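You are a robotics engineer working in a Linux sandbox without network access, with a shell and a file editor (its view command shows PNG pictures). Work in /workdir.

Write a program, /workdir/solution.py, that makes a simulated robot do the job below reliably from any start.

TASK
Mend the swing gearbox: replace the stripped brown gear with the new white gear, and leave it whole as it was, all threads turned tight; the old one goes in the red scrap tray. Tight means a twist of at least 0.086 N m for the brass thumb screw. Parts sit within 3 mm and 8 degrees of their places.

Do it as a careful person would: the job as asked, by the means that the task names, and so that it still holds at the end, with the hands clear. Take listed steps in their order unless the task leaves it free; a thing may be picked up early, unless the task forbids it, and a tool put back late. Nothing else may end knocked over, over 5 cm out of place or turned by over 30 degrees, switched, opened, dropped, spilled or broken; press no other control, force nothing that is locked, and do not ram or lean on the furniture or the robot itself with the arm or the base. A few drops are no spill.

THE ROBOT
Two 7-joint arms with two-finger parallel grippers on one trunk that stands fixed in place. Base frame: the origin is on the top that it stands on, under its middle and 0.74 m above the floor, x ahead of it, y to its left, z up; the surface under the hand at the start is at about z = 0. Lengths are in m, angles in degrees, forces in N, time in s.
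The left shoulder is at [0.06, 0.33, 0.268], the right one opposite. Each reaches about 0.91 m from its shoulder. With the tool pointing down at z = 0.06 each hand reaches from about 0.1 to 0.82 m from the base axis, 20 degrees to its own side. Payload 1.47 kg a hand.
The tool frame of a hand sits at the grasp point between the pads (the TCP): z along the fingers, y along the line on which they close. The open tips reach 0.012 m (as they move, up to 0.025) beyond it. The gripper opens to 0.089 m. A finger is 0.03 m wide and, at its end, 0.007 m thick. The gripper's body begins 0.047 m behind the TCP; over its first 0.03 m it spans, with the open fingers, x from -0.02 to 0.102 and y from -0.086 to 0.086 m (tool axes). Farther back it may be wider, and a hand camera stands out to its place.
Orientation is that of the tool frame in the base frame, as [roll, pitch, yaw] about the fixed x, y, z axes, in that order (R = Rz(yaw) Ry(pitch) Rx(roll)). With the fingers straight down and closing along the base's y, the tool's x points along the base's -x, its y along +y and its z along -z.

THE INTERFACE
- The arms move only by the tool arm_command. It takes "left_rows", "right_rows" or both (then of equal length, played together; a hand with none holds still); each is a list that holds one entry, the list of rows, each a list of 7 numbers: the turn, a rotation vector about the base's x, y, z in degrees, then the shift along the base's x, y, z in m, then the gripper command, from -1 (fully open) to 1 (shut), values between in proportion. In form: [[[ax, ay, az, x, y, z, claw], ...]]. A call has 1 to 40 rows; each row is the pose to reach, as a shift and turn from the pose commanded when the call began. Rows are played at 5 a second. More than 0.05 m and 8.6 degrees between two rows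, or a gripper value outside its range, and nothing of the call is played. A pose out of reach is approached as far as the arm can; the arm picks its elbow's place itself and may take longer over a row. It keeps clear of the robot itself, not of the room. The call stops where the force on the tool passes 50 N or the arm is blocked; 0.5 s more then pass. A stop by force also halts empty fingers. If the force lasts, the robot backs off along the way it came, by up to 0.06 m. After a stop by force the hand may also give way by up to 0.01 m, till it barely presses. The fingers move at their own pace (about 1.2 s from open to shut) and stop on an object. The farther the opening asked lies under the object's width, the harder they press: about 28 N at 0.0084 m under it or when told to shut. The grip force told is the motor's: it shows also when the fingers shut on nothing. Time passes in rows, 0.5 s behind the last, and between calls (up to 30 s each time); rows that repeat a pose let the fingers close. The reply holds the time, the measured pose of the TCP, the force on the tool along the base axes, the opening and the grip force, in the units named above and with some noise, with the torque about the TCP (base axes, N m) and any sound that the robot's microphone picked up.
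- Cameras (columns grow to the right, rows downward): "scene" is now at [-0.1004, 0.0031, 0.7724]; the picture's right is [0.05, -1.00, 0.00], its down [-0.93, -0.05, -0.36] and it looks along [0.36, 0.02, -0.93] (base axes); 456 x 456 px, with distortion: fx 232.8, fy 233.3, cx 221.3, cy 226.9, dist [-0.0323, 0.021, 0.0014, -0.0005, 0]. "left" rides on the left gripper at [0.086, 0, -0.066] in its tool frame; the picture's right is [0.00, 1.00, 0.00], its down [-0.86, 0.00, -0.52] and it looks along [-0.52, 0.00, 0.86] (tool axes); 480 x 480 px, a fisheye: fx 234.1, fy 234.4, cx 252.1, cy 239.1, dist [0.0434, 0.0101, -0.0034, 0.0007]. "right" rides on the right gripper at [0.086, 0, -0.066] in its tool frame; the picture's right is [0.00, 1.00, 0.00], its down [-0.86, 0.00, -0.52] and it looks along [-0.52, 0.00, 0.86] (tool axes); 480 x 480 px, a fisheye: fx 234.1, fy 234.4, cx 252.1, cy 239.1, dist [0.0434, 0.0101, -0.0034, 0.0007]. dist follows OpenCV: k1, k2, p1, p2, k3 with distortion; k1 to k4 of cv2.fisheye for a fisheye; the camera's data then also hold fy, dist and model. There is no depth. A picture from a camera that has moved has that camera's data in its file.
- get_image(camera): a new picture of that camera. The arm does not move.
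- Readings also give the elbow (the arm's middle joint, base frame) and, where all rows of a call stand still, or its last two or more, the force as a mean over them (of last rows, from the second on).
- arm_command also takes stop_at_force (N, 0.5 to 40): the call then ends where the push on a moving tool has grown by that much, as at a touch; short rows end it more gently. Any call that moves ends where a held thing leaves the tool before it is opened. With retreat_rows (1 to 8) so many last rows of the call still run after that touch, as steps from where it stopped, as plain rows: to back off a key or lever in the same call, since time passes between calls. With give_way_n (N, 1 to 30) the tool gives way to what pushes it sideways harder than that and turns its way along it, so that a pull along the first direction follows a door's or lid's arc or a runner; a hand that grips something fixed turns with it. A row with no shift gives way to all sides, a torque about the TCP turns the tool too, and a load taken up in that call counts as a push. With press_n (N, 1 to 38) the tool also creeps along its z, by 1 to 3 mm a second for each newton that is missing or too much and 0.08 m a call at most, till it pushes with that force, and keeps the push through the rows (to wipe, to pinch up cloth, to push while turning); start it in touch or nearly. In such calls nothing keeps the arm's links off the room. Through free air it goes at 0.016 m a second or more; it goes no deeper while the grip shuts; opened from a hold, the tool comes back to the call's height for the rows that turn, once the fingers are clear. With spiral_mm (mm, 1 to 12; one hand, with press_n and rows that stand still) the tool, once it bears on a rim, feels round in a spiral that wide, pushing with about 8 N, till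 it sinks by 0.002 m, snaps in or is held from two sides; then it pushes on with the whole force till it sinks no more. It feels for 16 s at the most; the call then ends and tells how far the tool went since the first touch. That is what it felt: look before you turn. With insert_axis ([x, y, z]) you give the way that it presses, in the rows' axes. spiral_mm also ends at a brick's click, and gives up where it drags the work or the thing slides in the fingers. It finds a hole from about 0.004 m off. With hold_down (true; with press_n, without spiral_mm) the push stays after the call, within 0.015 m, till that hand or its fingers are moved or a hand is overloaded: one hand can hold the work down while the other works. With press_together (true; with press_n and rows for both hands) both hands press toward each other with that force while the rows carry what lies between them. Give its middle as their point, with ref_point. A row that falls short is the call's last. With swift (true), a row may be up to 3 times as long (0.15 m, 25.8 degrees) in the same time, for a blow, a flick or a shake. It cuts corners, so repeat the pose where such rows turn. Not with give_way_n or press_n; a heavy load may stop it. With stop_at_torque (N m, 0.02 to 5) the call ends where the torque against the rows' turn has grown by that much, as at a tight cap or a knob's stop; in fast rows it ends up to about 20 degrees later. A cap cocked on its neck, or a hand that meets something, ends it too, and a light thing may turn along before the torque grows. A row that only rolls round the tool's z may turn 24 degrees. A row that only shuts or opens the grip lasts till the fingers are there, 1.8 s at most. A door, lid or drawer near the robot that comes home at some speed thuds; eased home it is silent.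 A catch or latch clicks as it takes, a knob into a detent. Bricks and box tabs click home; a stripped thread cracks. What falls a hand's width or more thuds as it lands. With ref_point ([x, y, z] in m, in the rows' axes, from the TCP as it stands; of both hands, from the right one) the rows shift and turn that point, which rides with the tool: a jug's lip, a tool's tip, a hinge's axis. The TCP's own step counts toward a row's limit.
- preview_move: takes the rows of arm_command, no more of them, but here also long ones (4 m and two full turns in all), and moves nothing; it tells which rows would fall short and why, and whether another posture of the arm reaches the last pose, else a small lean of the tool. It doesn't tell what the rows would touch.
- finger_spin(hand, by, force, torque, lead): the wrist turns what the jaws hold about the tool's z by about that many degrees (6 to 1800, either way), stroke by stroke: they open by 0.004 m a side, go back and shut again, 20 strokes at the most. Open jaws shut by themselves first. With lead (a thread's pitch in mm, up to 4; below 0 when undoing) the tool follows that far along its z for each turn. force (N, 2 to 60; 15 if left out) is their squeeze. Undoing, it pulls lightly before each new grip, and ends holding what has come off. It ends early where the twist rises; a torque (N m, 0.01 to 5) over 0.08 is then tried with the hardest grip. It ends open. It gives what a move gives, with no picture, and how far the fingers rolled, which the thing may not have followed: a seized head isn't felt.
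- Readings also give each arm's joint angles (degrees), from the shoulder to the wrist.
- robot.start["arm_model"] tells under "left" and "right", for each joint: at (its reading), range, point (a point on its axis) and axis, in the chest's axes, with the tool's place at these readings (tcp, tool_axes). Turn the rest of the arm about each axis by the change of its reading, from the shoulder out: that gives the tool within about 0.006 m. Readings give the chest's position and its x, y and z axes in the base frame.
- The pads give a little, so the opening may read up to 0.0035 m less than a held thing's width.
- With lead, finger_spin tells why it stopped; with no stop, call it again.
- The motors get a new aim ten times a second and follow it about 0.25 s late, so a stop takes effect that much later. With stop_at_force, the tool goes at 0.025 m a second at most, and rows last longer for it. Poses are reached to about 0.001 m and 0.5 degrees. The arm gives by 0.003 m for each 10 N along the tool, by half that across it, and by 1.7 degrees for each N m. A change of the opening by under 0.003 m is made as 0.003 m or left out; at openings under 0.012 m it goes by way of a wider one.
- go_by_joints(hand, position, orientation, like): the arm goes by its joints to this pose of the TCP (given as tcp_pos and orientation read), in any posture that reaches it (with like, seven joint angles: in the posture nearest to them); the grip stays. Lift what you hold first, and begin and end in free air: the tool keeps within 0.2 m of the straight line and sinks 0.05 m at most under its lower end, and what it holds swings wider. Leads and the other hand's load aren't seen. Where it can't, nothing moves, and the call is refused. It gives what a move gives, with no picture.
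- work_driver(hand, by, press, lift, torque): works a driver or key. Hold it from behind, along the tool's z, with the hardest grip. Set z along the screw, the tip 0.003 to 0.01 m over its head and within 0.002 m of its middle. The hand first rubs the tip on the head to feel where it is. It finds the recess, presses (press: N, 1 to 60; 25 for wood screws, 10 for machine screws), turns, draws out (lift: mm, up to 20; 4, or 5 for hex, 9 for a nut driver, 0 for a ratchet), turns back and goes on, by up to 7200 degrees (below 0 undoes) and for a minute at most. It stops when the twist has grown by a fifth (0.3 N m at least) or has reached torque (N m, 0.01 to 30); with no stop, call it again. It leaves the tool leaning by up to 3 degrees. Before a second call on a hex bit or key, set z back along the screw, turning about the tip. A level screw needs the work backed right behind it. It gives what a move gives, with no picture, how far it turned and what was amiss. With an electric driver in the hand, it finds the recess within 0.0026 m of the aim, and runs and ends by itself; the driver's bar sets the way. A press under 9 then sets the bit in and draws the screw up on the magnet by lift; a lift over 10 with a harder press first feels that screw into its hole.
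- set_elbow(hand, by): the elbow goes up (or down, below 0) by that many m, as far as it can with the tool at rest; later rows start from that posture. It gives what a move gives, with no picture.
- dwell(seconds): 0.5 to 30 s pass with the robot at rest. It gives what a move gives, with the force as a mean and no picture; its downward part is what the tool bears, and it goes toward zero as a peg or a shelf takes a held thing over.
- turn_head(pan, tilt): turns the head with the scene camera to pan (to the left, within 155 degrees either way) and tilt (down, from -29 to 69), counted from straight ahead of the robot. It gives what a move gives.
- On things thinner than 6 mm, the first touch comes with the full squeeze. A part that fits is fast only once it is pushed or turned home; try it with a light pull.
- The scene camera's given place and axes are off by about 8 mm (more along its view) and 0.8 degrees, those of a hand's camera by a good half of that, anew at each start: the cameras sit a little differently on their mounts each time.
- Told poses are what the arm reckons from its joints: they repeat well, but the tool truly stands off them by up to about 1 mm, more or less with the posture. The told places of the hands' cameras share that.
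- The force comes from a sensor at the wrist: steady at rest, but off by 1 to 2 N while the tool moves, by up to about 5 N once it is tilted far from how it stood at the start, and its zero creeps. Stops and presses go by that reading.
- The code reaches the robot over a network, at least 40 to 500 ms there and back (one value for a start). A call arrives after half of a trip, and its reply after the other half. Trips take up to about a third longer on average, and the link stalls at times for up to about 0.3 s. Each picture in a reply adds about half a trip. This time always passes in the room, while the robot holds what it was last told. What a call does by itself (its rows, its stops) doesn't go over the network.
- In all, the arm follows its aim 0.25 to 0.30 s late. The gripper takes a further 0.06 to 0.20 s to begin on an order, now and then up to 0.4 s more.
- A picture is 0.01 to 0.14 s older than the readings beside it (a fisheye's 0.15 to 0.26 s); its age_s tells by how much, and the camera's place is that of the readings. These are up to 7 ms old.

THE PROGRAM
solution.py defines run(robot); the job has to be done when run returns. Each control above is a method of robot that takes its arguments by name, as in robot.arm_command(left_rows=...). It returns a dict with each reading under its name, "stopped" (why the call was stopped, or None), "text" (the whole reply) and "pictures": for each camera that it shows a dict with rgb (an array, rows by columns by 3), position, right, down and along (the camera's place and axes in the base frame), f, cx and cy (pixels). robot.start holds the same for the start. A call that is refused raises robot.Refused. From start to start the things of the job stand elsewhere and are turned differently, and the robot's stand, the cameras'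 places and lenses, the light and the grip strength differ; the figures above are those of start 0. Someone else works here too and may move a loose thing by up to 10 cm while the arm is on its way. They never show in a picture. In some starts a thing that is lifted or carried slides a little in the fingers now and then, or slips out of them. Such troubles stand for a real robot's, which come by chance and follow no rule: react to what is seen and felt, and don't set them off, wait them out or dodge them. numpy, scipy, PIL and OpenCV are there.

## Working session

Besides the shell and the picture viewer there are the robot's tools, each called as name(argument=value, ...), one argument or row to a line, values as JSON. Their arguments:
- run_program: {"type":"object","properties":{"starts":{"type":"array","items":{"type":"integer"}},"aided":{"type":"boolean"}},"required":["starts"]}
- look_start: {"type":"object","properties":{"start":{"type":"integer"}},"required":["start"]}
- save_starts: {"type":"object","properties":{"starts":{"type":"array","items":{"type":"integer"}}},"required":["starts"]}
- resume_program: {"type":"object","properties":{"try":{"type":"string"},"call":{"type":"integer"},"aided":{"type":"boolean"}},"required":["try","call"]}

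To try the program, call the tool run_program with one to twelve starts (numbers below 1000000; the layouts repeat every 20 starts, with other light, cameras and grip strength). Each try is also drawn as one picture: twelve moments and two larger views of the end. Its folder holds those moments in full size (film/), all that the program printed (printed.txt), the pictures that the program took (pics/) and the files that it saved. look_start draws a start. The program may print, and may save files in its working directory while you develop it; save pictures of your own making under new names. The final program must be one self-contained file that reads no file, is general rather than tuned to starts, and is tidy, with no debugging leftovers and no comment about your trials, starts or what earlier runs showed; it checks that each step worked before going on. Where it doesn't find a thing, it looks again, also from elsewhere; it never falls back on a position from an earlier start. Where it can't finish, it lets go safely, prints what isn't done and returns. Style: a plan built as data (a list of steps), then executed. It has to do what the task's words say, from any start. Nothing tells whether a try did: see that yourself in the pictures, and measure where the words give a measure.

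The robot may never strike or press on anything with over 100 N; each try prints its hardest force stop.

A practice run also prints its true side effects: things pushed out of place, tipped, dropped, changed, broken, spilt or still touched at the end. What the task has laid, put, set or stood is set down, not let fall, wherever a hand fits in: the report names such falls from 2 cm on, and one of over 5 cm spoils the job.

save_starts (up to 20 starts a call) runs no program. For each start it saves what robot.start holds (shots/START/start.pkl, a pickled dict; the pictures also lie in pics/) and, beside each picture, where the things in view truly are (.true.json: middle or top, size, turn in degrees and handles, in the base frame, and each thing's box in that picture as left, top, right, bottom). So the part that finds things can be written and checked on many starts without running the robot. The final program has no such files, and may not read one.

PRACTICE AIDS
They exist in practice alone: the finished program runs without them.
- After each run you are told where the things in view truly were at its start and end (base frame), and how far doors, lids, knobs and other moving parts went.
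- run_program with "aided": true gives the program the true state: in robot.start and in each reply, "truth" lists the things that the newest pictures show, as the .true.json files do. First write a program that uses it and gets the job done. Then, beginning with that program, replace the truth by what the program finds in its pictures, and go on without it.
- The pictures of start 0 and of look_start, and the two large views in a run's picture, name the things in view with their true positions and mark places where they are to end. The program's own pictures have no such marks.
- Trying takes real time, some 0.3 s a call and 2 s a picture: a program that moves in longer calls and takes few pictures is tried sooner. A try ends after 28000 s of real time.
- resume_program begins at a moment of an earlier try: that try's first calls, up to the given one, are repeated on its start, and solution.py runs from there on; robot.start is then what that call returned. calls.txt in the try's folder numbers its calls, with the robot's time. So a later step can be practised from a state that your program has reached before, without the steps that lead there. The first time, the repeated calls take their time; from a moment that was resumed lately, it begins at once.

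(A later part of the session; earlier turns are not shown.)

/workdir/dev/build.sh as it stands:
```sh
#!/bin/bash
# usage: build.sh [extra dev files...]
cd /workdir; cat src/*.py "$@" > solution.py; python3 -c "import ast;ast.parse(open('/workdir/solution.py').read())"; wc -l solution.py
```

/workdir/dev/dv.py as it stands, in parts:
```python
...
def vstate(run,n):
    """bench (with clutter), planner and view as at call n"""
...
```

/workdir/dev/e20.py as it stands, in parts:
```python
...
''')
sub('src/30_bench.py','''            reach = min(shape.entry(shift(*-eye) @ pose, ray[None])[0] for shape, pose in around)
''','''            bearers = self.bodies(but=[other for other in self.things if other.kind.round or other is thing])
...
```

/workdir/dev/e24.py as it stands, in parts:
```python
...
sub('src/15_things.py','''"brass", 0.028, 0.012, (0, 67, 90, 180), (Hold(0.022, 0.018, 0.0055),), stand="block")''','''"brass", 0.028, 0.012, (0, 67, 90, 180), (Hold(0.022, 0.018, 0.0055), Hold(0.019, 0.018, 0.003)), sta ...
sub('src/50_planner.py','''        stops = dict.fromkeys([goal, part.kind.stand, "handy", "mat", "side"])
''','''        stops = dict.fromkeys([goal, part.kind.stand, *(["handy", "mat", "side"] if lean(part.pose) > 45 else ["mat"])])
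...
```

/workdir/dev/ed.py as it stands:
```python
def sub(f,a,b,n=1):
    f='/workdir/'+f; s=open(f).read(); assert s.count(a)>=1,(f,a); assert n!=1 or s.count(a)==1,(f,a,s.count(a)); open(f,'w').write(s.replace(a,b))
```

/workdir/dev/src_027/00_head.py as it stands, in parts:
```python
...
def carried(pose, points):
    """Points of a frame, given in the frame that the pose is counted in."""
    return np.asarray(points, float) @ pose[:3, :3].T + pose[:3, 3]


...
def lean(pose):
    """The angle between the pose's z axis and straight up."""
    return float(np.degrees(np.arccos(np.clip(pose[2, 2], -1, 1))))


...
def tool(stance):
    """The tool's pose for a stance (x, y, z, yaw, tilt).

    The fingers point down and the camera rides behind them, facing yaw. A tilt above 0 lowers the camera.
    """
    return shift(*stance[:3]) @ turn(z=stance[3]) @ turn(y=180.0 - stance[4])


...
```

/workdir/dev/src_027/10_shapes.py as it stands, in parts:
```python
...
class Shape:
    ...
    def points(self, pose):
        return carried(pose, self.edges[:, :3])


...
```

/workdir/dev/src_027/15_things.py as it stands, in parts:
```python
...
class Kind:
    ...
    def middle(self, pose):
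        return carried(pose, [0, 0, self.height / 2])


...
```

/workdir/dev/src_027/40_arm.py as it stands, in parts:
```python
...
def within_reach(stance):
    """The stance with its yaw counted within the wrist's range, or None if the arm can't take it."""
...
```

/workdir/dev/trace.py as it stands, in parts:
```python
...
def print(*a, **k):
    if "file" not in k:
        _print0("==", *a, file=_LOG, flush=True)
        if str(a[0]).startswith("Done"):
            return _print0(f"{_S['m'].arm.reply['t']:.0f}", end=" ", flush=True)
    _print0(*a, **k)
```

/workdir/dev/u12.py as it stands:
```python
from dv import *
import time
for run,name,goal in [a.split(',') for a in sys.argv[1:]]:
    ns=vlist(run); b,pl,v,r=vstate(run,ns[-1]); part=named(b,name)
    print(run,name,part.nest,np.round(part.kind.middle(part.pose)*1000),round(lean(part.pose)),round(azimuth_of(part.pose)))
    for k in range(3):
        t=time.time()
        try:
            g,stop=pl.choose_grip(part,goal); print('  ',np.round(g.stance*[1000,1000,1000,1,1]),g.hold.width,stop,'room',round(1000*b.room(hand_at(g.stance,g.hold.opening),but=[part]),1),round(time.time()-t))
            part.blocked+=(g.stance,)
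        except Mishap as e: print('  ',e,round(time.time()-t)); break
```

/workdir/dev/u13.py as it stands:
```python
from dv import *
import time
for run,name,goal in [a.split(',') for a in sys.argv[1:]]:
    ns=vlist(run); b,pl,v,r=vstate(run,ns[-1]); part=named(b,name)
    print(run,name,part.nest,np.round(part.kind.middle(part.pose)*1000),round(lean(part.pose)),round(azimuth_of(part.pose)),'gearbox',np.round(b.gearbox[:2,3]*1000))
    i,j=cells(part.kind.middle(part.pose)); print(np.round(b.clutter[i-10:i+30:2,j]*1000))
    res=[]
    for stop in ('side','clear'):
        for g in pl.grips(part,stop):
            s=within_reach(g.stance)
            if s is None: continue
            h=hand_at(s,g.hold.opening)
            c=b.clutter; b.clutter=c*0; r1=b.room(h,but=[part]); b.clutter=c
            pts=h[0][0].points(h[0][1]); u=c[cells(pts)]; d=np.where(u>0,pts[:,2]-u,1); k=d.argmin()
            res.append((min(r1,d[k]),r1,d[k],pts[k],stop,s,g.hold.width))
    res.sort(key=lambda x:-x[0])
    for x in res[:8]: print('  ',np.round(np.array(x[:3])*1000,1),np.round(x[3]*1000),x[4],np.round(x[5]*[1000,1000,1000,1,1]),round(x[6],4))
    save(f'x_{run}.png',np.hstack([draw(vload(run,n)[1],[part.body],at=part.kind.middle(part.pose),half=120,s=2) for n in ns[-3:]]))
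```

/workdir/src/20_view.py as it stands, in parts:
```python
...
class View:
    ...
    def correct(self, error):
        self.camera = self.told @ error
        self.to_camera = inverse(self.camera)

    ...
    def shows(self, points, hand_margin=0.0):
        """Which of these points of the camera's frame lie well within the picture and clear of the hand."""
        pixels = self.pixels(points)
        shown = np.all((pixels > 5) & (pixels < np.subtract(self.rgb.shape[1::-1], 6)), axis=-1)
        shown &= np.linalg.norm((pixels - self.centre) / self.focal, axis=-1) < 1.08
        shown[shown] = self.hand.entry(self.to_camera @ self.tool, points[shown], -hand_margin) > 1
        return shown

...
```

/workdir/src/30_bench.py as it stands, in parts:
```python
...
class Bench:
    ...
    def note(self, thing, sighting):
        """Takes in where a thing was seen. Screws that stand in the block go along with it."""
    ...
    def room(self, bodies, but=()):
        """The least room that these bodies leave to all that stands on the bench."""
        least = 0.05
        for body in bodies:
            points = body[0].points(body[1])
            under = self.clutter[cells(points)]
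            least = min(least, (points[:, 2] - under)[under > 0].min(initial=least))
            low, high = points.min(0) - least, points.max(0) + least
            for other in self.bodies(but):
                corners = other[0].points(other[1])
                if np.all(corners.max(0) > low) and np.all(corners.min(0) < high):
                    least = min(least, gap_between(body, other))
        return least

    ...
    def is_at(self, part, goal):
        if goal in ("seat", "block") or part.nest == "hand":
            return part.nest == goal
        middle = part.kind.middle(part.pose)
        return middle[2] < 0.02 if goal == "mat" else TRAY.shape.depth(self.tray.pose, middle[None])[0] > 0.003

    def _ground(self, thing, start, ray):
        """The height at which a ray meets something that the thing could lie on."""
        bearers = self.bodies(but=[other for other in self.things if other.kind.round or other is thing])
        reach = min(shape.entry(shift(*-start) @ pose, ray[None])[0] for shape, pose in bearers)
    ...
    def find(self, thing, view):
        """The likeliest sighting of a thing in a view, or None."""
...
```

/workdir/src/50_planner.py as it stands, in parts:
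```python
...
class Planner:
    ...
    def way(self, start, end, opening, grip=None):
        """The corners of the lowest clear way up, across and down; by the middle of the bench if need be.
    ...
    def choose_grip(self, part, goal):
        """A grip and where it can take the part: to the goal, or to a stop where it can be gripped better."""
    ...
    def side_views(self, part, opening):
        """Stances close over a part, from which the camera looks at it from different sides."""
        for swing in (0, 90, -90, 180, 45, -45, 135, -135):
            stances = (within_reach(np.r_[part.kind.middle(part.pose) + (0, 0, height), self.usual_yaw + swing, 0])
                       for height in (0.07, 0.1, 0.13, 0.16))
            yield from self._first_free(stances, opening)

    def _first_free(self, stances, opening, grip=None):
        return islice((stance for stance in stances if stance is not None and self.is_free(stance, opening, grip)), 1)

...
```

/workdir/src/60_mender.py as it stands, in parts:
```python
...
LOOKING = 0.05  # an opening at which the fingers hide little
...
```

```bash
cd /workdir; for d in runs/030_start*; do echo "## $d"; grep -E "^== DROP|^== Mishap|ROUGH" $d/trace.txt | cut -c1-170 | uniq | grep -v "slipped"; done; echo; for d in runs/030_start*; do grep -A9 "ROUGH" $d/trace.txt | grep -E "memorise|w0.0[0-9]* *$" | grep -B1 memorise | cut -c1-170; done
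```

```text
## runs/030_start47
== DROP far screw from [316.0, -242.0, 113.0] rel [42.0, -172.0, 113.0] -> [([319.0, -328.0, 24.0], 0), ([315.0, -242.0, 14.0], 0)]
== DROP near screw from [320.0, -328.0, 68.0] rel [46.0, -258.0, 68.0] -> [([225.0, -283.0, 7.0], 67), ([313.0, -70.0, 84.0], 0)]
  ROUGH near screw swing 75.0 lean 70 [226.8, -280.5, 28.4] [-302.7, -8.0] 0.0323
  ROUGH near screw swing 75.0 lean 70 [226.2, -280.7, 28.4] [-302.7, -8.0] 0.0323
== DROP knob from [168.0, 7.0, 72.0] rel [-106.0, 77.0, 72.0] -> [([207.0, 8.0, 10.0], 180)]
  ROUGH knob swing 75.0 lean 90 [283.3, -209.3, 31.1] [-195.4, 0.0] 0.0236
  ROUGH knob swing 75.0 lean 90 [283.8, -208.8, 31.1] [-195.4, 0.0] 0.0236
## runs/030_start50
== DROP far screw from [366.0, -291.0, 113.0] rel [43.0, -171.0, 113.0] -> [([369.0, -377.0, 24.0], 0), ([367.0, -291.0, 14.0], 0)]
== DROP far screw from [368.0, -333.0, 69.0] rel [45.0, -213.0, 69.0] -> [([369.0, -377.0, 24.0], 0), ([297.0, -288.0, 7.0], 67)]
  ROUGH far screw swing 75.0 lean 67 [297.2, -287.7, 27.9] [-165.4, 0.0] 0.0325
  ROUGH far screw swing 75.0 lean 67 [296.6, -287.6, 27.9] [-165.4, 0.0] 0.0325
== DROP near screw from [369.0, -376.0, 81.0] rel [46.0, -257.0, 81.0] -> [([366.0, -373.0, 25.0], 21), ([363.0, -120.0, 84.0], 0)]
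## runs/030_start51
== DROP near screw from [299.0, -76.0, 113.0] rel [-24.0, -56.0, 113.0] -> [([506.0, -244.0, 7.0], 68), ([363.0, -20.0, 81.0], 0)]
== Mishap: the hand can't get at the near screw.
## runs/030_start56
== DROP far screw from [368.0, -194.0, 90.0] rel [45.0, -174.0, 90.0] -> [([368.0, -277.0, 24.0], 0), ([367.0, -194.0, 14.0], 0)]
## runs/030_start58
== DROP far screw from [364.0, -252.0, 113.0] rel [41.0, -132.0, 113.0] -> [([368.0, -376.0, 24.0], 0), ([365.0, -253.0, 14.0], 0)]
== DROP white gear from [326.0, -232.0, 120.0] rel [3.0, -113.0, 120.0] -> [([364.0, -255.0, 13.0], 0)]
== DROP near screw from [369.0, -375.0, 58.0] rel [46.0, -256.0, 58.0] -> [([367.0, -382.0, 26.0], 30), ([363.0, -120.0, 84.0], 0)]
## runs/030_start59
== DROP far screw from [363.0, -185.0, 113.0] rel [40.0, -14.0, 113.0] -> [([368.0, -427.0, 24.0], 0), ([414.0, -422.0, 14.0], 180)]
  ROUGH far screw swing -60.0 lean 180 [421.7, -435.2, 29.5] [-59.6, -58.0] 0.0174
  ROUGH far screw swing -60.0 lean 180 [418.7, -428.0, 34.4] [-59.6, -8.0] 0.0174
== DROP near screw from [369.0, -428.0, 65.0] rel [46.0, -258.0, 65.0] -> [([337.0, -429.0, 14.0], 180), ([363.0, -170.0, 84.0], 0)]
  ROUGH near screw swing -30.0 lean 67 [449.2, -244.9, 28.2] [-135.4, 0.0] 0.0281
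  ROUGH near screw swing -30.0 lean 67 [448.5, -244.8, 28.2] [-135.4, 0.0] 0.0281
## runs/030_start60
== DROP white gear from [305.0, -112.0, 121.0] rel [-18.0, 8.0, 121.0] -> [([105.0, -19.0, 11.0], 109)]
## runs/030_start61
== DROP far screw from [366.0, -192.0, 113.0] rel [43.0, -173.0, 113.0] -> [([368.0, -276.0, 24.0], 0), ([365.0, -190.0, 14.0], 0)]
== DROP near screw from [368.0, -275.0, 67.0] rel [46.0, -256.0, 67.0] -> [([368.0, -276.0, 24.0], 0), ([363.0, -20.0, 84.0], 0)]

   [415] t695.9 arm_command n2  p[227.5, -279.9, 30.9] o[180.0, -8.1, -122.5] F[-2.2, 0.4, 9.2] Tz-0.02 w0.0235 
  memorise (0.0s) ('near screw', [-6.0, -9.5, 31.0], 'seems', [-0.4, -0.1], 165.7, 'ERR [-4.8, 1.6, 0.2] true yaw -96.0 tilt 63')
--
   [690] t1233.8 arm_command n2  p[284.6, -209.2, 31.1] o[-179.9, -0.4, -15.4] F[-0.4, 0.1, -0.4] Tz0.01 w0.02 
  memorise (0.0s) ('knob', [3.9, 8.7, 21.3], 'seems', [-0.2, 0.1], 9.6, 'ERR [3.8, -1.5, 0.0] true yaw 164.0 tilt 91')
   [394] t647.7 arm_command n2  p[297.7, -287.8, 30.5] o[179.9, -0.3, 14.9] F[-0.1, 1.6, 5.9] Tz0.02 w0.0235 
  memorise (0.0s) ('far screw', [4.5, 8.9, 32.7], 'seems', [0.3, 0.1], 123.0, 'ERR [-1.8, 4.3, -0.4] true yaw 146.0 tilt 62')
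   [182] t369.5 arm_command n2  p[418.7, -428.4, 34.2] o[-180.0, -8.0, 120.7] F[0.2, 0.1, 0.0] Tz0.02 w0.0173 
  memorise (0.0s) ('far screw', [7.3, 0.0, 7.3], 'seems', [-0.4, -0.2], -179.5, 'ERR [0.4, -0.3, -0.1] true yaw 133.0 tilt 180')
--
   [637] t1042.8 arm_command n2  p[448.9, -244.5, 28.3] o[-179.9, 0.2, 44.6] F[0.8, 0.2, -1.5] Tz0.02 w0.02 
  memorise (0.0s) ('near screw', [12.1, -1.0, 27.4], 'seems', [0.8, -0.1], -107.6, 'ERR [2.8, -2.2, -0.0] true yaw -21.0 tilt 67')
```

```bash
cd /workdir && awk '/DROP white/{f=1} f' runs/030_start60/trace.txt | grep -E "find|look|==" | cut -c1-200 | head -40; cd dev; python3 u13.py "030_start51,near screw,block"; cp x_030_start51.png x.png
```

```text
== DROP white gear from [305.0, -112.0, 121.0] rel [-18.0, 8.0, 121.0] -> [([105.0, -19.0, 11.0], 109)]
== Mishap: the white gear slipped out of the fingers.
   [239] look
  find white gear loose merit 1.19 at [659.1, -314.2, 15.1] lean 109 heading -120.8 ERR [560.4, -284.7, -0.1] true yaw -33.0 tilt 109
   [243] look
  find white gear None
   [248] look
  find white gear None
   [252] look
  find white gear loose merit 1.50 at [95.2, -24.7, 15.1] lean 109 heading -152.1 ERR [1.1, 0.1, -0.1] true yaw -33.0 tilt 109
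   [256] look
  find white gear None
   [259] look
  find white gear loose merit 1.68 at [93.6, -25.3, 15.1] lean 109 heading -152.4 ERR [-0.5, -0.6, -0.1] true yaw -33.0 tilt 109
   [262] look
  find white gear None
   [267] look
  find white gear loose merit 1.30 at [108.6, -18.3, 26.0] lean 180 heading 180.0 ERR [3.6, 0.7, 2.0] true yaw -33.0 tilt 109
   [270] look
  find white gear loose merit 1.37 at [93.9, -27.2, 15.1] lean 109 heading -149.4 ERR [-0.6, -2.0, -0.1] true yaw -33.0 tilt 109
   [273] look
  find white gear None
   [276] look
  find white gear None
   [282] look
  find white gear None
   [285] look
  find white gear None
   [291] look
  find white gear None
   [296] look
  find white gear None
== Stopped: the white gear is nowhere to be seen.
== Not done: fit the white gear; put the cover on; put the far screw in; start the far screw's thread; put the near screw in; start the near screw's thread; tighten the near screw; tighten the far scr
030_start51 near screw fallen [ 505. -243.    7.] 67 91 gearbox [323. -20.]
[  0.   0.   0.   0.   0.   0.   6.  17.  28.  39.  50.  62.  73.  84.
  95. 106. 118. 129. 140. 151.]
   [-14.7   7.1 -14.7] [ 519. -214.   25.] clear [ 493. -243.   27. -179.  -58.] 0.0322
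   [-21.9  13.4 -21.9] [ 521. -214.   23.] clear [ 495. -243.   28. -179.  -52.] 0.0322
   [-24.  50. -24.] [ 516. -216.    4.] clear [ 495. -241.   28.  -14.    0.] 0.0325
   [-25.9   8.8 -25.9] [ 527. -267.   25.] clear [ 494. -247.   27. -164.  -58.] 0.0325
   [-28.2  26.1 -28.2] [ 524. -214.   22.] clear [ 498. -243.   29. -179.  -45.] 0.0322
   [-29.6  50.  -29.6] [ 518. -217.    4.] clear [ 498. -241.   28.  -14.    0.] 0.0325
   [-29.8   8.5 -29.8] [ 527. -219.   26.] clear [ 494. -240.   27. -194.  -58.] 0.0325
   [-31.5  13.9 -31.5] [ 530. -266.   24.] clear [ 496. -246.   28. -164.  -52.] 0.0325
```

View /workdir/dev/x.png

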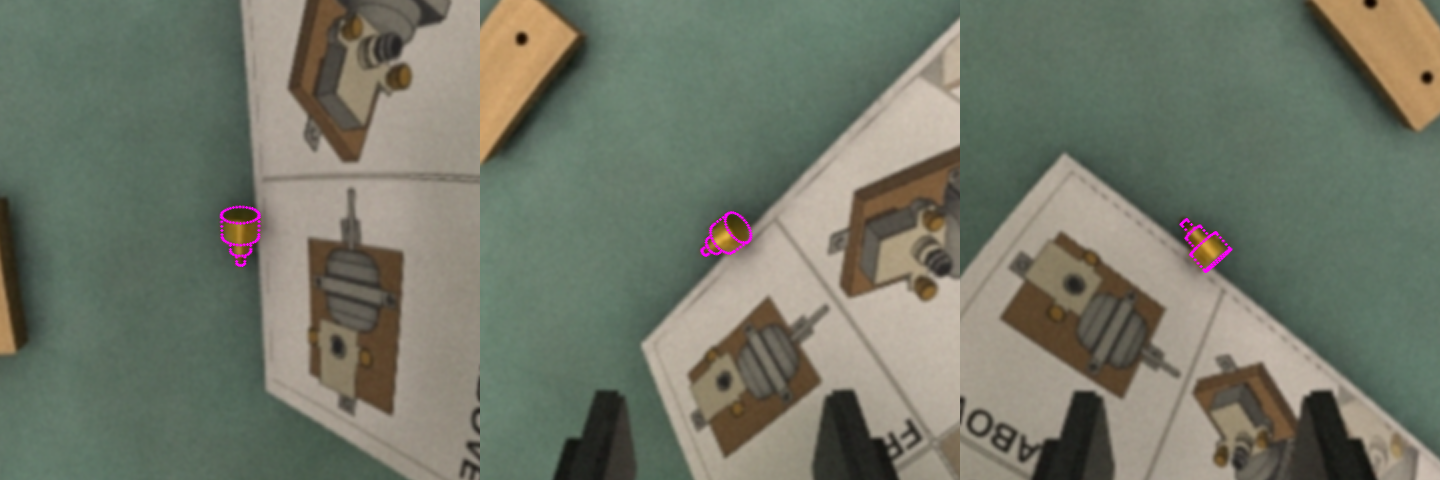

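```bash
cd /workdir/dev && python3 - <<'E'
from ed import sub
sub('src/30_bench.py','''        """The least room that these bodies leave to all that stands on the bench."""
''','''        """The least room that these bodies leave to all that stands on the bench.

        Unknown things are drawn too wide and with steep sides, so a dip into them counts for less.
        """
''')
sub('src/30_bench.py','''            least = min(least, (points[:, 2] - under)[under > 0].min(initial=least))
''','''            over = (points[:, 2] - under)[under > 0].min(initial=least)
            least = min(least, max(over, over / 4))
''')
sub('src/50_planner.py','''        for swing in (0, 90, -90, 180, 45, -45, 135, -135):
            stances = (within_reach(np.r_[part.kind.middle(part.pose) + (0, 0, height), self.usual_yaw + swing, 0])
                       for height in (0.07, 0.1, 0.13, 0.16))
            yield from self._first_free(stances, opening)
''','''        middle = part.kind.middle(part.pose)
        for ahead, swing in product((0, 0.05), (0, 90, -90, 180, 45, -45, 135, -135)):
            stances = (within_reach(np.r_[middle + (ahead, 0, height), self.usual_yaw + swing, 0])
                       for height in (0.07, 0.1, 0.13, 0.16))
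            yield from self._first_free(stances, opening)
''')
E
cat > u14.py <<'E'
from dv import *
b,pl,v,r=vstate('030_start60',259); part=b.new_gear
s=b.find(part,v); b.note(part,s); print(np.round(part.kind.middle(part.pose)*1000),lean(part.pose))
for st in pl.side_views(part,LOOKING):
    cam=tool(st)@r['mount']; v.tool=tool(st); v.told=cam; v.correct(np.eye(4))
    p=carried(v.to_camera,part.kind.shape.points(part.pose))
    print(np.round(st*[1000,1000,1000,1,1]), round(v.shows(p).mean(),2), bool(pl.way(pl.arm.aim,st,LOOKING)))
part.nest='fallen'
for k in range(3):
    g,stop=pl.choose_grip(part,'seat'); print(np.round(g.stance*[1000,1000,1000,1,1]),g.hold.width,stop); part.blocked+=(g.stance,)
E
python3 u14.py; python3 u12.py "030_start51,near screw,block" "026_start17,white gear,seat" "029_start50,far screw,seat"
```

```text
[105. -20.  11.] 109.0
[155. -20.  81. -90.   0.] 1.0 True
[ 155.  -20.   81. -180.    0.] 1.0 True
[155. -20.  81. -45.   0.] 1.0 True
[ 155.  -20.   81. -135.    0.] 0.61 True
[155. -20.  81.  45.   0.] 1.0 True
[ 155.  -20.   81. -225.    0.] 0.43 True
[111. -16.  29.  28. -58.] 0.025 mat
[ 100.  -22.   35. -152.    8.] 0.025 handy
[ 106.  -19.   33. -152.   25.] 0.025 handy
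030_start51 near screw fallen [ 505. -243.    7.] 67 91
   [ 493. -243.   27. -179.  -58.] 0.03220465559100073 clear room -3.7 6
   the hand can't get at the near screw 6
026_start17 white gear fallen [ 460. -202.   11.] 109 -163
   [ 451. -211.   29. -313.   15.] 0.03445118393043273 clear room -3.3 10
   the hand can't get at the white gear 10
029_start50 far screw fallen [ 449. -245.    9.] 90 48
   [ 446. -245.   29.  -12.    8.] 0.03256518847821729 clear room 20.4 2
   [ 441. -244.   29.  -12.    8.] 0.03256518847821729 clear room 19.5 3
   [ 442. -242.   30.  -27.    0.] 0.03114379326069074 clear room 8.4 3
```

```bash
cd /workdir && grep -l "the held thing left the tool" runs/0*/trace.txt | while read f; do echo "$(dirname $f | sed 's/.*start//') $(grep -c 'the held thing left the tool' $f)"; done | sort -n | awk '{a[$1]+=$2} END{for(k in a) printf "%s:%s ", k, a[k]}'; dev/build.sh dev/trace.py; du -sh runs; df -h . | tail -1
```

```text
5:1 9:1 10:3 11:1 15:1 19:3 27:1 36:1 50:4 51:1 58:1 59:2 1946 solution.py
6.8G	runs
/dev/vda        252G  8.2G   73G  11% /
```

run_program(
  starts=[5,9,10,11,19,47,50,51,53,56,58,59],
  aided=true,
)

```text
start 5: the program ran to its end; ended at 1088 s after 492 calls; force stops 0; side effects: none; picture: runs/031_start5/film.png
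truly, at the start (base frame, m): white gear middle [0.145, -0.019, 0.013], turned 167.0 degrees; cream gearbox cover middle [0.323, -0.033, 0.081], turned -90.0 degrees; brass thumb screw middle [0.283, -0.02, 0.081], turned -90.0 degrees; brass thumb screw middle [0.363, -0.02, 0.081], turned -90.0 degrees; black swing knob middle [0.323, -0.02, 0.105], turned -90.0 degrees; red scrap tray top [0.303, 0.235, 0.004], turned -90.0 degrees; leaflet middle [0.588, 0.051, 0.133], turned -88.0 degrees; red scrap tray middle [0.303, 0.235, 0.012], turned -90.0 degrees; screw block middle [0.368, -0.255, 0.009], turned -90.0 degrees; black dimmer knob middle [0.353, 0.395, 0.008], turned -90.0 degrees; cream fan regulator middle [0.273, 0.425, 0.02], turned -90.0 degrees; blue regulator knob middle [0.353, 0.455, 0.008], turned -55.0 degrees
truly, at the end (base frame, m): white gear middle [0.323, -0.02, 0.069], turned 167.0 degrees; cream gearbox cover middle [0.323, -0.033, 0.081], turned -90.0 degrees; brass thumb screw middle [0.283, -0.02, 0.081], turned 114.0 degrees; brass thumb screw middle [0.363, -0.02, 0.081], turned 19.0 degrees; black swing knob middle [0.323, -0.02, 0.105], turned -90.0 degrees; stripped brown gear middle [0.303, 0.234, 0.017], turned -90.0 degrees; red scrap tray top [0.303, 0.235, 0.004], turned -90.0 degrees; red scrap tray middle [0.303, 0.235, 0.012], turned -90.0 degrees; white socket module middle [0.273, 0.51, 0.015], turned -90.0 degrees; black dimmer knob middle [0.353, 0.395, 0.008], turned -90.0 degrees; cream fan regulator middle [0.273, 0.425, 0.02], turned -90.0 degrees; grey dimmer module middle [0.353, 0.52, 0.02], turned -90.0 degrees; leaflet middle [0.588, 0.051, 0.133], turned -88.0 degrees; blue regulator knob middle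 [0.353, 0.455, 0.008], turned -55.0 degrees; fan switchboard middle [0.333, 0.7, 0.023], turned -90.0 degrees
34 103 258 400 438 478 528 Mishap: the fingers didn't close on the cover.
622 679 716 759 796 902 1017 1057 1071 1084

start 9: the program ran to its end; ended at 1065 s after 482 calls; force stops 0; side effects: none; picture: runs/031_start9/film.png
truly, at the start (base frame, m): white gear middle [0.187, -0.226, 0.013], turned 35.0 degrees; cream gearbox cover middle [0.323, -0.133, 0.081], turned -90.0 degrees; brass thumb screw middle [0.283, -0.12, 0.081], turned -90.0 degrees; brass thumb screw middle [0.363, -0.12, 0.081], turned -90.0 degrees; black swing knob middle [0.323, -0.12, 0.105], turned -90.0 degrees; red scrap tray top [0.303, 0.135, 0.004], turned -90.0 degrees; red scrap tray middle [0.303, 0.135, 0.012], turned -90.0 degrees; black dimmer knob middle [0.353, 0.295, 0.008], turned -90.0 degrees; screw block middle [0.368, -0.355, 0.009], turned -90.0 degrees; cream fan regulator middle [0.273, 0.325, 0.02], turned -90.0 degrees; blue regulator knob middle [0.353, 0.355, 0.008], turned -55.0 degrees; leaflet middle [0.616, -0.207, 0.133], turned -88.0 degrees; grey dimmer module middle [0.353, 0.42, 0.02], turned -90.0 degrees; white socket module middle [0.273, 0.41, 0.015], turned -90.0 degrees
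truly, at the end (base frame, m): white gear middle [0.323, -0.12, 0.069], turned -25.0 degrees; cream gearbox cover middle [0.323, -0.133, 0.081], turned -90.0 degrees; brass thumb screw middle [0.283, -0.12, 0.081], turned 40.0 degrees; brass thumb screw middle [0.363, -0.12, 0.081], turned 28.0 degrees; black swing knob middle [0.323, -0.12, 0.105], turned -89.0 degrees; stripped brown gear middle [0.303, 0.134, 0.017], turned -90.0 degrees; red scrap tray top [0.303, 0.135, 0.004], turned -90.0 degrees; red scrap tray middle [0.303, 0.135, 0.012], turned -90.0 degrees; black dimmer knob middle [0.353, 0.295, 0.008], turned -90.0 degrees; white socket module middle [0.273, 0.41, 0.015], turned -90.0 degrees; cream fan regulator middle [0.273, 0.325, 0.02], turned -90.0 degrees; fan switchboard middle [0.333, 0.6, 0.023], turned -90.0 degrees; grey dimmer module middle [0.353, 0.42, 0.02], turned -90.0 degrees; blue regulator knob middle [0.353, 0.355, 0.008], turned -55.0 degrees
33 101 240 383 426 466 519 Mishap: the cover slipped out of the fingers.
610 652 690 729 770 878 992 1031 1048 1061

start 10: the program ran to its end; ended at 875 s after 453 calls; force stops 0; side effects: none; picture: runs/031_start10/film.png
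truly, at the start (base frame, m): white gear middle [0.463, 0.012, 0.013], turned 28.0 degrees; cream gearbox cover middle [0.323, -0.133, 0.081], turned -90.0 degrees; brass thumb screw middle [0.283, -0.12, 0.081], turned -90.0 degrees; brass thumb screw middle [0.363, -0.12, 0.081], turned -90.0 degrees; black swing knob middle [0.323, -0.12, 0.105], turned -90.0 degrees; red scrap tray top [0.303, 0.135, 0.004], turned -90.0 degrees; leaflet middle [0.57, -0.232, 0.133], turned -90.0 degrees; screw block middle [0.368, -0.355, 0.009], turned -90.0 degrees; red scrap tray middle [0.303, 0.135, 0.012], turned -90.0 degrees; black dimmer knob middle [0.353, 0.295, 0.008], turned -90.0 degrees; cream fan regulator middle [0.273, 0.325, 0.02], turned -90.0 degrees
truly, at the end (base frame, m): white gear middle [0.323, -0.12, 0.069], turned 28.0 degrees; cream gearbox cover middle [0.324, -0.133, 0.081], turned -90.0 degrees; brass thumb screw middle [0.283, -0.12, 0.081], turned 34.0 degrees; brass thumb screw middle [0.363, -0.12, 0.081], turned 28.0 degrees; black swing knob middle [0.323, -0.12, 0.105], turned -90.0 degrees; stripped brown gear middle [0.303, 0.134, 0.017], turned -90.0 degrees; red scrap tray top [0.303, 0.135, 0.004], turned -90.0 degrees; red scrap tray middle [0.303, 0.135, 0.012], turned -90.0 degrees; black dimmer knob middle [0.353, 0.295, 0.008], turned -90.0 degrees; white socket module middle [0.273, 0.41, 0.015], turned -90.0 degrees; cream fan regulator middle [0.273, 0.325, 0.02], turned -90.0 degrees; fan switchboard middle [0.333, 0.6, 0.023], turned -90.0 degrees; grey dimmer module middle [0.353, 0.42, 0.02], turned -90.0 degrees; blue regulator knob middle [0.353, 0.355, 0.008], turned -55.0 degrees; leaflet middle [0.57, -0.232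, 0.133], turned -90.0 degrees
27 90 213 340 375 408 442 483 519 553 585 620 720 819 850 862 871

start 11: the program ran to its end; ended at 969 s after 453 calls; force stops 0; side effects: none; picture: runs/031_start11/film.png
truly, at the start (base frame, m): white gear middle [0.265, 0.053, 0.013], turned 31.0 degrees; cream gearbox cover middle [0.323, -0.033, 0.081], turned -90.0 degrees; brass thumb screw middle [0.283, -0.02, 0.081], turned -90.0 degrees; brass thumb screw middle [0.363, -0.02, 0.081], turned -90.0 degrees; black swing knob middle [0.323, -0.02, 0.105], turned -90.0 degrees; red scrap tray top [0.303, 0.235, 0.004], turned -90.0 degrees; screw block middle [0.368, -0.255, 0.009], turned -90.0 degrees; leaflet middle [0.601, -0.108, 0.133], turned -86.0 degrees; red scrap tray middle [0.303, 0.235, 0.012], turned -90.0 degrees; black dimmer knob middle [0.353, 0.395, 0.008], turned -90.0 degrees; cream fan regulator middle [0.273, 0.425, 0.02], turned -90.0 degrees; blue regulator knob middle [0.353, 0.455, 0.008], turned -55.0 degrees
truly, at the end (base frame, m): white gear middle [0.323, -0.02, 0.069], turned -59.0 degrees; cream gearbox cover middle [0.323, -0.033, 0.081], turned -90.0 degrees; brass thumb screw middle [0.283, -0.02, 0.081], turned 42.0 degrees; brass thumb screw middle [0.363, -0.02, 0.081], turned 23.0 degrees; black swing knob middle [0.323, -0.02, 0.105], turned -91.0 degrees; stripped brown gear middle [0.303, 0.235, 0.017], turned -89.0 degrees; red scrap tray top [0.303, 0.235, 0.004], turned -90.0 degrees; red scrap tray middle [0.303, 0.235, 0.012], turned -90.0 degrees; white socket module middle [0.273, 0.51, 0.015], turned -90.0 degrees; black dimmer knob middle [0.353, 0.395, 0.008], turned -90.0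 degrees; cream fan regulator middle [0.273, 0.425, 0.02], turned -90.0 degrees; grey dimmer module middle [0.353, 0.52, 0.02], turned -90.0 degrees; blue regulator knob middle [0.353, 0.455, 0.008], turned -55.0 degrees; fan switchboard middle [0.333, 0.7, 0.023], turned -90.0 degrees
30 96 230 363 401 443 494 538 580 616 650 686 794 900 937 951 965

start 19: the program ran to its end; ended at 1027 s after 566 calls; force stops 0; side effects: none; picture: runs/031_start19/film.png
truly, at the start (base frame, m): white gear middle [0.126, -0.142, 0.013], turned -151.0 degrees; cream gearbox cover middle [0.323, -0.183, 0.081], turned -90.0 degrees; brass thumb screw middle [0.283, -0.17, 0.081], turned -90.0 degrees; brass thumb screw middle [0.363, -0.17, 0.081], turned -90.0 degrees; black swing knob middle [0.323, -0.17, 0.105], turned -90.0 degrees; red scrap tray top [0.303, 0.085, 0.004], turned -90.0 degrees; screw block middle [0.368, -0.405, 0.009], turned -90.0 degrees; leaflet middle [0.615, -0.09, 0.133], turned -89.0 degrees; red scrap tray middle [0.303, 0.085, 0.012], turned -90.0 degrees; black dimmer knob middle [0.353, 0.245, 0.008], turned -90.0 degrees
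truly, at the end (base frame, m): white gear middle [0.323, -0.17, 0.069], turned -150.0 degrees; cream gearbox cover middle [0.323, -0.183, 0.081], turned -91.0 degrees; brass thumb screw middle [0.283, -0.17, 0.081], turned 22.0 degrees; brass thumb screw middle [0.363, -0.17, 0.081], turned 49.0 degrees; black swing knob middle [0.323, -0.17, 0.105], turned -90.0 degrees; stripped brown gear middle [0.303, 0.084, 0.017], turned -90.0 degrees; red scrap tray top [0.303, 0.085, 0.004], turned -90.0 degrees; red scrap tray middle [0.303, 0.085, 0.012], turned -90.0 degrees; black dimmer knob middle [0.353, 0.245, 0.008], turned -90.0 degrees; cream fan regulator middle [0.273, 0.275, 0.02], turned -90.0 degrees; fan switchboard middle [0.333, 0.55, 0.023], turned -90.0 degrees; white socket module middle [0.273, 0.36, 0.015], turned -90.0 degrees; leaflet middle [0.615, -0.09, 0.133], turned -89.0 degrees; blue regulator knob middle [0.353, 0.305, 0.008], turned -55.0 degrees; grey dimmer module middle [0.353, 0.37, 0.02], turned -90.0 degrees
27 86 208 332 366 396 436 476 Mishap: the far screw slipped out of the fingers.
652 684 735 769 871 966 1000 1013 1024

start 47: the program ran to its end; ended at 876 s after 461 calls; force stops 0; side effects: none; picture: runs/031_start47/film.png
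truly, at the start (base frame, m): white gear middle [0.331, -0.145, 0.013], turned 81.0 degrees; cream gearbox cover middle [0.273, -0.083, 0.081], turned -90.0 degrees; brass thumb screw middle [0.233, -0.07, 0.081], turned -90.0 degrees; brass thumb screw middle [0.313, -0.07, 0.081], turned -90.0 degrees; black swing knob middle [0.273, -0.07, 0.105], turned -90.0 degrees; red scrap tray top [0.253, 0.185, 0.004], turned -90.0 degrees; leaflet middle [0.538, 0.045, 0.133], turned -101.0 degrees; screw block middle [0.318, -0.305, 0.009], turned -90.0 degrees; red scrap tray middle [0.253, 0.185, 0.012], turned -90.0 degrees; black dimmer knob middle [0.303, 0.345, 0.008], turned -90.0 degrees
truly, at the end (base frame, m): white gear middle [0.273, -0.07, 0.069], turned 82.0 degrees; cream gearbox cover middle [0.273, -0.083, 0.081], turned -90.0 degrees; brass thumb screw middle [0.233, -0.07, 0.081], turned 34.0 degrees; brass thumb screw middle [0.313, -0.07, 0.081], turned 16.0 degrees; black swing knob middle [0.273, -0.07, 0.105], turned -90.0 degrees; stripped brown gear middle [0.253, 0.185, 0.017], turned -90.0 degrees; red scrap tray top [0.253, 0.185, 0.004], turned -90.0 degrees; red scrap tray middle [0.253, 0.185, 0.012], turned -90.0 degrees; white socket module middle [0.223, 0.46, 0.015], turned -90.0 degrees; black dimmer knob middle [0.303, 0.345, 0.008], turned -90.0 degrees; grey dimmer module middle [0.303, 0.47, 0.02], turned -90.0 degrees; leaflet middle [0.538, 0.045, 0.133], turned -101.0 degrees; cream fan regulator middle [0.223, 0.375, 0.02], turned -90.0 degrees; blue regulator knob middle [0.303, 0.405, 0.008], turned -55.0 degrees; fan switchboard middle [0.283, 0.65, 0.023], turned -90.0 degrees
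26 88 210 332 367 399 438 475 509 545 574 610 714 820 851 863 872

start 50: the program ran to its end; ended at 893 s after 491 calls; force stops 0; side effects: none; picture: runs/031_start50/film.png
truly, at the start (base frame, m): white gear middle [0.463, 0.012, 0.013], turned 28.0 degrees; cream gearbox cover middle [0.323, -0.133, 0.081], turned -90.0 degrees; brass thumb screw middle [0.283, -0.12, 0.081], turned -90.0 degrees; brass thumb screw middle [0.363, -0.12, 0.081], turned -90.0 degrees; black swing knob middle [0.323, -0.12, 0.105], turned -90.0 degrees; red scrap tray top [0.303, 0.135, 0.004], turned -90.0 degrees; leaflet middle [0.57, -0.232, 0.133], turned -90.0 degrees; screw block middle [0.368, -0.355, 0.009], turned -90.0 degrees; red scrap tray middle [0.303, 0.135, 0.012], turned -90.0 degrees; black dimmer knob middle [0.353, 0.295, 0.008], turned -90.0 degrees; cream fan regulator middle [0.273, 0.325, 0.02], turned -90.0 degrees
truly, at the end (base frame, m): white gear middle [0.323, -0.12, 0.069], turned 28.0 degrees; cream gearbox cover middle [0.323, -0.133, 0.081], turned -91.0 degrees; brass thumb screw middle [0.283, -0.12, 0.081], turned 34.0 degrees; brass thumb screw middle [0.363, -0.12, 0.081], turned 23.0 degrees; black swing knob middle [0.323, -0.12, 0.105], turned -90.0 degrees; stripped brown gear middle [0.306, 0.135, 0.017], turned -90.0 degrees; red scrap tray top [0.303, 0.135, 0.004], turned -90.0 degrees; red scrap tray middle [0.303, 0.135, 0.012], turned -90.0 degrees; black dimmer knob middle [0.353, 0.295, 0.008], turned -90.0 degrees; white socket module middle [0.273, 0.41, 0.015], turned -90.0 degrees; cream fan regulator middle [0.273, 0.325, 0.02], turned -90.0 degrees; fan switchboard middle [0.333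, 0.6, 0.023], turned -90.0 degrees; grey dimmer module middle [0.353, 0.42, 0.02], turned -90.0 degrees; blue regulator knob middle [0.353, 0.355, 0.008], turned -55.0 degrees; leaflet middle [0.57, -0.232, 0.133], turned -90.0 degrees
27 86 210 331 364 398 439 The cover didn't go down into its place. Trying again.
504 537 573 603 638 736 835 867 881 890

start 51: the program ran to its end; ended at 975 s after 510 calls; force stops 0; side effects: none; picture: runs/031_start51/film.png
truly, at the start (base frame, m): white gear middle [0.265, 0.053, 0.013], turned 31.0 degrees; cream gearbox cover middle [0.323, -0.033, 0.081], turned -90.0 degrees; brass thumb screw middle [0.283, -0.02, 0.081], turned -90.0 degrees; brass thumb screw middle [0.363, -0.02, 0.081], turned -90.0 degrees; black swing knob middle [0.323, -0.02, 0.105], turned -90.0 degrees; red scrap tray top [0.303, 0.235, 0.004], turned -90.0 degrees; leaflet middle [0.601, -0.108, 0.133], turned -86.0 degrees; red scrap tray middle [0.303, 0.235, 0.012], turned -90.0 degrees; screw block middle [0.368, -0.255, 0.009], turned -90.0 degrees; black dimmer knob middle [0.353, 0.395, 0.008], turned -90.0 degrees; cream fan regulator middle [0.273, 0.425, 0.02], turned -90.0 degrees; blue regulator knob middle [0.353, 0.455, 0.008], turned -55.0 degrees; grey dimmer module middle [0.353, 0.52, 0.02], turned -90.0 degrees; white socket module middle [0.273, 0.51, 0.015], turned -90.0 degrees
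truly, at the end (base frame, m): white gear middle [0.323, -0.02, 0.069], turned -41.0 degrees; cream gearbox cover middle [0.323, -0.033, 0.081], turned -90.0 degrees; brass thumb screw middle [0.283, -0.02, 0.081], turned 30.0 degrees; brass thumb screw middle [0.363, -0.02, 0.081], turned 16.0 degrees; black swing knob middle [0.323, -0.02, 0.105], turned -90.0 degrees; stripped brown gear middle [0.303, 0.235, 0.017], turned -90.0 degrees; red scrap tray top [0.303, 0.235, 0.004], turned -90.0 degrees; red scrap tray middle [0.303, 0.235, 0.012], turned -90.0 degrees; white socket module middle [0.273, 0.51, 0.015], turned -90.0 degrees; black dimmer knob middle [0.353, 0.395, 0.008], turned -90.0 degrees; cream fan regulator middle [0.273, 0.425, 0.02], turned -90.0 degrees; grey dimmer module middle [0.353, 0.52, 0.02], turned -90.0 degrees; blue regulator knob middle [0.353, 0.455, 0.008], turned -55.0 degrees; fan switchboard middle [0.333, 0.7, 0.023], turned -90.0 degrees
26 91 216 341 375 408 Mishap: the white gear slipped out of the fingers.
509 548 585 621 658 697 801 909 948 962 972

start 53: the program ran to its end; ended at 1193 s after 794 calls; force stops 0; side effects: none; picture: runs/031_start53/film.png
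truly, at the start (base frame, m): white gear middle [0.117, -0.207, 0.013], turned -165.0 degrees; cream gearbox cover middle [0.323, -0.033, 0.081], turned -90.0 degrees; brass thumb screw middle [0.283, -0.02, 0.081], turned -90.0 degrees; brass thumb screw middle [0.363, -0.02, 0.081], turned -90.0 degrees; black swing knob middle [0.323, -0.02, 0.105], turned -90.0 degrees; red scrap tray top [0.303, 0.235, 0.004], turned -90.0 degrees; red scrap tray middle [0.303, 0.235, 0.012], turned -90.0 degrees; screw block middle [0.368, -0.255, 0.009], turned -90.0 degrees; leaflet middle [0.611, 0.023, 0.133], turned -92.0 degrees; black dimmer knob middle [0.353, 0.395, 0.008], turned -90.0 degrees; cream fan regulator middle [0.273, 0.425, 0.02], turned -90.0 degrees; blue regulator knob middle [0.353, 0.455, 0.008], turned -55.0 degrees
truly, at the end (base frame, m): white gear middle [0.323, -0.02, 0.069], turned 131.0 degrees; cream gearbox cover middle [0.323, -0.033, 0.081], turned -90.0 degrees; brass thumb screw middle [0.283, -0.02, 0.081], turned 30.0 degrees; brass thumb screw middle [0.363, -0.02, 0.081], turned 13.0 degrees; black swing knob middle [0.323, -0.02, 0.105], turned -89.0 degrees; stripped brown gear middle [0.306, 0.235, 0.017], turned -90.0 degrees; red scrap tray top [0.303, 0.235, 0.004], turned -90.0 degrees; red scrap tray middle [0.303, 0.235, 0.012], turned -90.0 degrees; white socket module middle [0.273, 0.51, 0.015], turned -90.0 degrees; black dimmer knob middle [0.353, 0.395, 0.008], turned -90.0 degrees; cream fan regulator middle [0.273, 0.425, 0.02], turned -90.0 degrees; grey dimmer module middle [0.353, 0.52, 0.02], turned -90.0 degrees; blue regulator knob middle [0.353, 0.455, 0.008], turned -55.0 degrees; leaflet middle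 [0.611, 0.023, 0.133], turned -92.0 degrees; fan switchboard middle [0.333, 0.7, 0.023], turned -90.0 degrees
28 92 222 357 391 427 Mishap: the white gear slipped out of the fingers.
Mishap: the white gear slipped out of the fingers.
735 773 810 850 885 919 1022 1128 1165 1178 1189

start 56: the program ran to its end; ended at 1071 s after 483 calls; force stops 0; side effects: none; picture: runs/031_start56/film.png
truly, at the start (base frame, m): white gear middle [0.103, -0.161, 0.013], turned 130.0 degrees; cream gearbox cover middle [0.323, -0.033, 0.081], turned -90.0 degrees; brass thumb screw middle [0.283, -0.02, 0.081], turned -90.0 degrees; brass thumb screw middle [0.363, -0.02, 0.081], turned -90.0 degrees; black swing knob middle [0.323, -0.02, 0.105], turned -90.0 degrees; red scrap tray top [0.303, 0.235, 0.004], turned -90.0 degrees; leaflet middle [0.511, 0.104, 0.133], turned -89.0 degrees; red scrap tray middle [0.303, 0.235, 0.012], turned -90.0 degrees; black dimmer knob middle [0.353, 0.395, 0.008], turned -90.0 degrees; cream fan regulator middle [0.273, 0.425, 0.02], turned -90.0 degrees; screw block middle [0.368, -0.255, 0.009], turned -90.0 degrees; blue regulator knob middle [0.353, 0.455, 0.008], turned -55.0 degrees
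truly, at the end (base frame, m): white gear middle [0.323, -0.02, 0.069], turned 100.0 degrees; cream gearbox cover middle [0.323, -0.033, 0.081], turned -89.0 degrees; brass thumb screw middle [0.283, -0.02, 0.081], turned 29.0 degrees; brass thumb screw middle [0.363, -0.02, 0.081], turned 13.0 degrees; black swing knob middle [0.323, -0.02, 0.105], turned -106.0 degrees; stripped brown gear middle [0.303, 0.235, 0.017], turned -90.0 degrees; red scrap tray top [0.303, 0.235, 0.004], turned -90.0 degrees; red scrap tray middle [0.303, 0.235, 0.012], turned -90.0 degrees; leaflet middle [0.511, 0.104, 0.133], turned -89.0 degrees; white socket module middle [0.273, 0.51, 0.015], turned -90.0 degrees; black dimmer knob middle [0.353, 0.395, 0.008], turned -90.0 degrees; cream fan regulator middle [0.273, 0.425, 0.02], turned -90.0 degrees; grey dimmer module middle [0.353, 0.52, 0.02], turned -90.0 degrees; blue regulator knob middle [0.353, 0.455, 0.008], turned -55.0 degrees; fan switchboard middle [0.333, 0.7, 0.023], turned -90.0 degrees
34 107 248 390 428 470 549 597 641 684 728 767 876 993 1037 1052 1066

start 58: the program ran to its end; ended at 944 s after 492 calls; force stops 0; side effects: none; picture: runs/031_start58/film.png
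truly, at the start (base frame, m): white gear middle [0.328, -0.255, 0.013], turned -69.0 degrees; cream gearbox cover middle [0.323, -0.133, 0.081], turned -90.0 degrees; brass thumb screw middle [0.283, -0.12, 0.081], turned -90.0 degrees; brass thumb screw middle [0.363, -0.12, 0.081], turned -90.0 degrees; black swing knob middle [0.323, -0.12, 0.105], turned -90.0 degrees; red scrap tray top [0.303, 0.135, 0.004], turned -90.0 degrees; screw block middle [0.368, -0.355, 0.009], turned -90.0 degrees; red scrap tray middle [0.303, 0.135, 0.012], turned -90.0 degrees; black dimmer knob middle [0.353, 0.295, 0.008], turned -90.0 degrees; leaflet middle [0.587, -0.103, 0.133], turned -77.0 degrees; cream fan regulator middle [0.273, 0.325, 0.02], turned -90.0 degrees; blue regulator knob middle [0.353, 0.355, 0.008], turned -55.0 degrees; grey dimmer module middle [0.353, 0.42, 0.02], turned -90.0 degrees; white socket module middle [0.273, 0.41, 0.015], turned -90.0 degrees
truly, at the end (base frame, m): white gear middle [0.323, -0.12, 0.069], turned -70.0 degrees; cream gearbox cover middle [0.323, -0.133, 0.081], turned -90.0 degrees; brass thumb screw middle [0.283, -0.12, 0.081], turned 43.0 degrees; brass thumb screw middle [0.363, -0.12, 0.081], turned 32.0 degrees; black swing knob middle [0.323, -0.12, 0.105], turned -90.0 degrees; stripped brown gear middle [0.305, 0.134, 0.017], turned -90.0 degrees; red scrap tray top [0.303, 0.135, 0.004], turned -90.0 degrees; red scrap tray middle [0.303, 0.135, 0.012], turned -90.0 degrees; black dimmer knob middle [0.353, 0.295, 0.008], turned -90.0 degrees; white socket module middle [0.273, 0.41, 0.015], turned -90.0 degrees; cream fan regulator middle [0.273, 0.325, 0.02], turned -90.0 degrees; fan switchboard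 middle [0.333, 0.6, 0.023], turned -90.0 degrees; grey dimmer module middle [0.353, 0.42, 0.02], turned -90.0 degrees; blue regulator knob middle [0.353, 0.355, 0.008], turned -55.0 degrees; leaflet middle [0.587, -0.103, 0.133], turned -77.0 degrees
31 96 232 358 390 423 464 528 583 618 650 682 785 884 917 929 940

start 59: the program ran to its end; ended at 924 s after 495 calls; force stops 0; side effects: none; picture: runs/031_start59/film.png
truly, at the start (base frame, m): white gear middle [0.126, -0.142, 0.013], turned -151.0 degrees; cream gearbox cover middle [0.323, -0.183, 0.081], turned -90.0 degrees; brass thumb screw middle [0.283, -0.17, 0.081], turned -90.0 degrees; brass thumb screw middle [0.363, -0.17, 0.081], turned -90.0 degrees; black swing knob middle [0.323, -0.17, 0.105], turned -90.0 degrees; red scrap tray top [0.303, 0.085, 0.004], turned -90.0 degrees; leaflet middle [0.615, -0.091, 0.133], turned -89.0 degrees; screw block middle [0.368, -0.405, 0.009], turned -90.0 degrees; red scrap tray middle [0.303, 0.085, 0.012], turned -90.0 degrees; black dimmer knob middle [0.353, 0.245, 0.008], turned -90.0 degrees
truly, at the end (base frame, m): white gear middle [0.323, -0.17, 0.069], turned -150.0 degrees; cream gearbox cover middle [0.323, -0.183, 0.081], turned -90.0 degrees; brass thumb screw middle [0.283, -0.17, 0.081], turned 37.0 degrees; brass thumb screw middle [0.363, -0.17, 0.081], turned -41.0 degrees; black swing knob middle [0.323, -0.17, 0.105], turned -89.0 degrees; stripped brown gear middle [0.303, 0.084, 0.017], turned -90.0 degrees; red scrap tray top [0.303, 0.085, 0.004], turned -90.0 degrees; red scrap tray middle [0.303, 0.085, 0.012], turned -90.0 degrees; black dimmer knob middle [0.353, 0.245, 0.008], turned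 -90.0 degrees; cream fan regulator middle [0.273, 0.275, 0.02], turned -90.0 degrees; fan switchboard middle [0.333, 0.55, 0.023], turned -90.0 degrees; white socket module middle [0.273, 0.36, 0.015], turned -90.0 degrees; leaflet middle [0.615, -0.091, 0.133], turned -89.0 degrees; blue regulator knob middle [0.353, 0.305, 0.008], turned -55.0 degrees; grey dimmer module middle [0.353, 0.37, 0.02], turned -90.0 degrees
31 92 224 372 406 440 484 518 554 587 619 653 754 861 896 910 920
```

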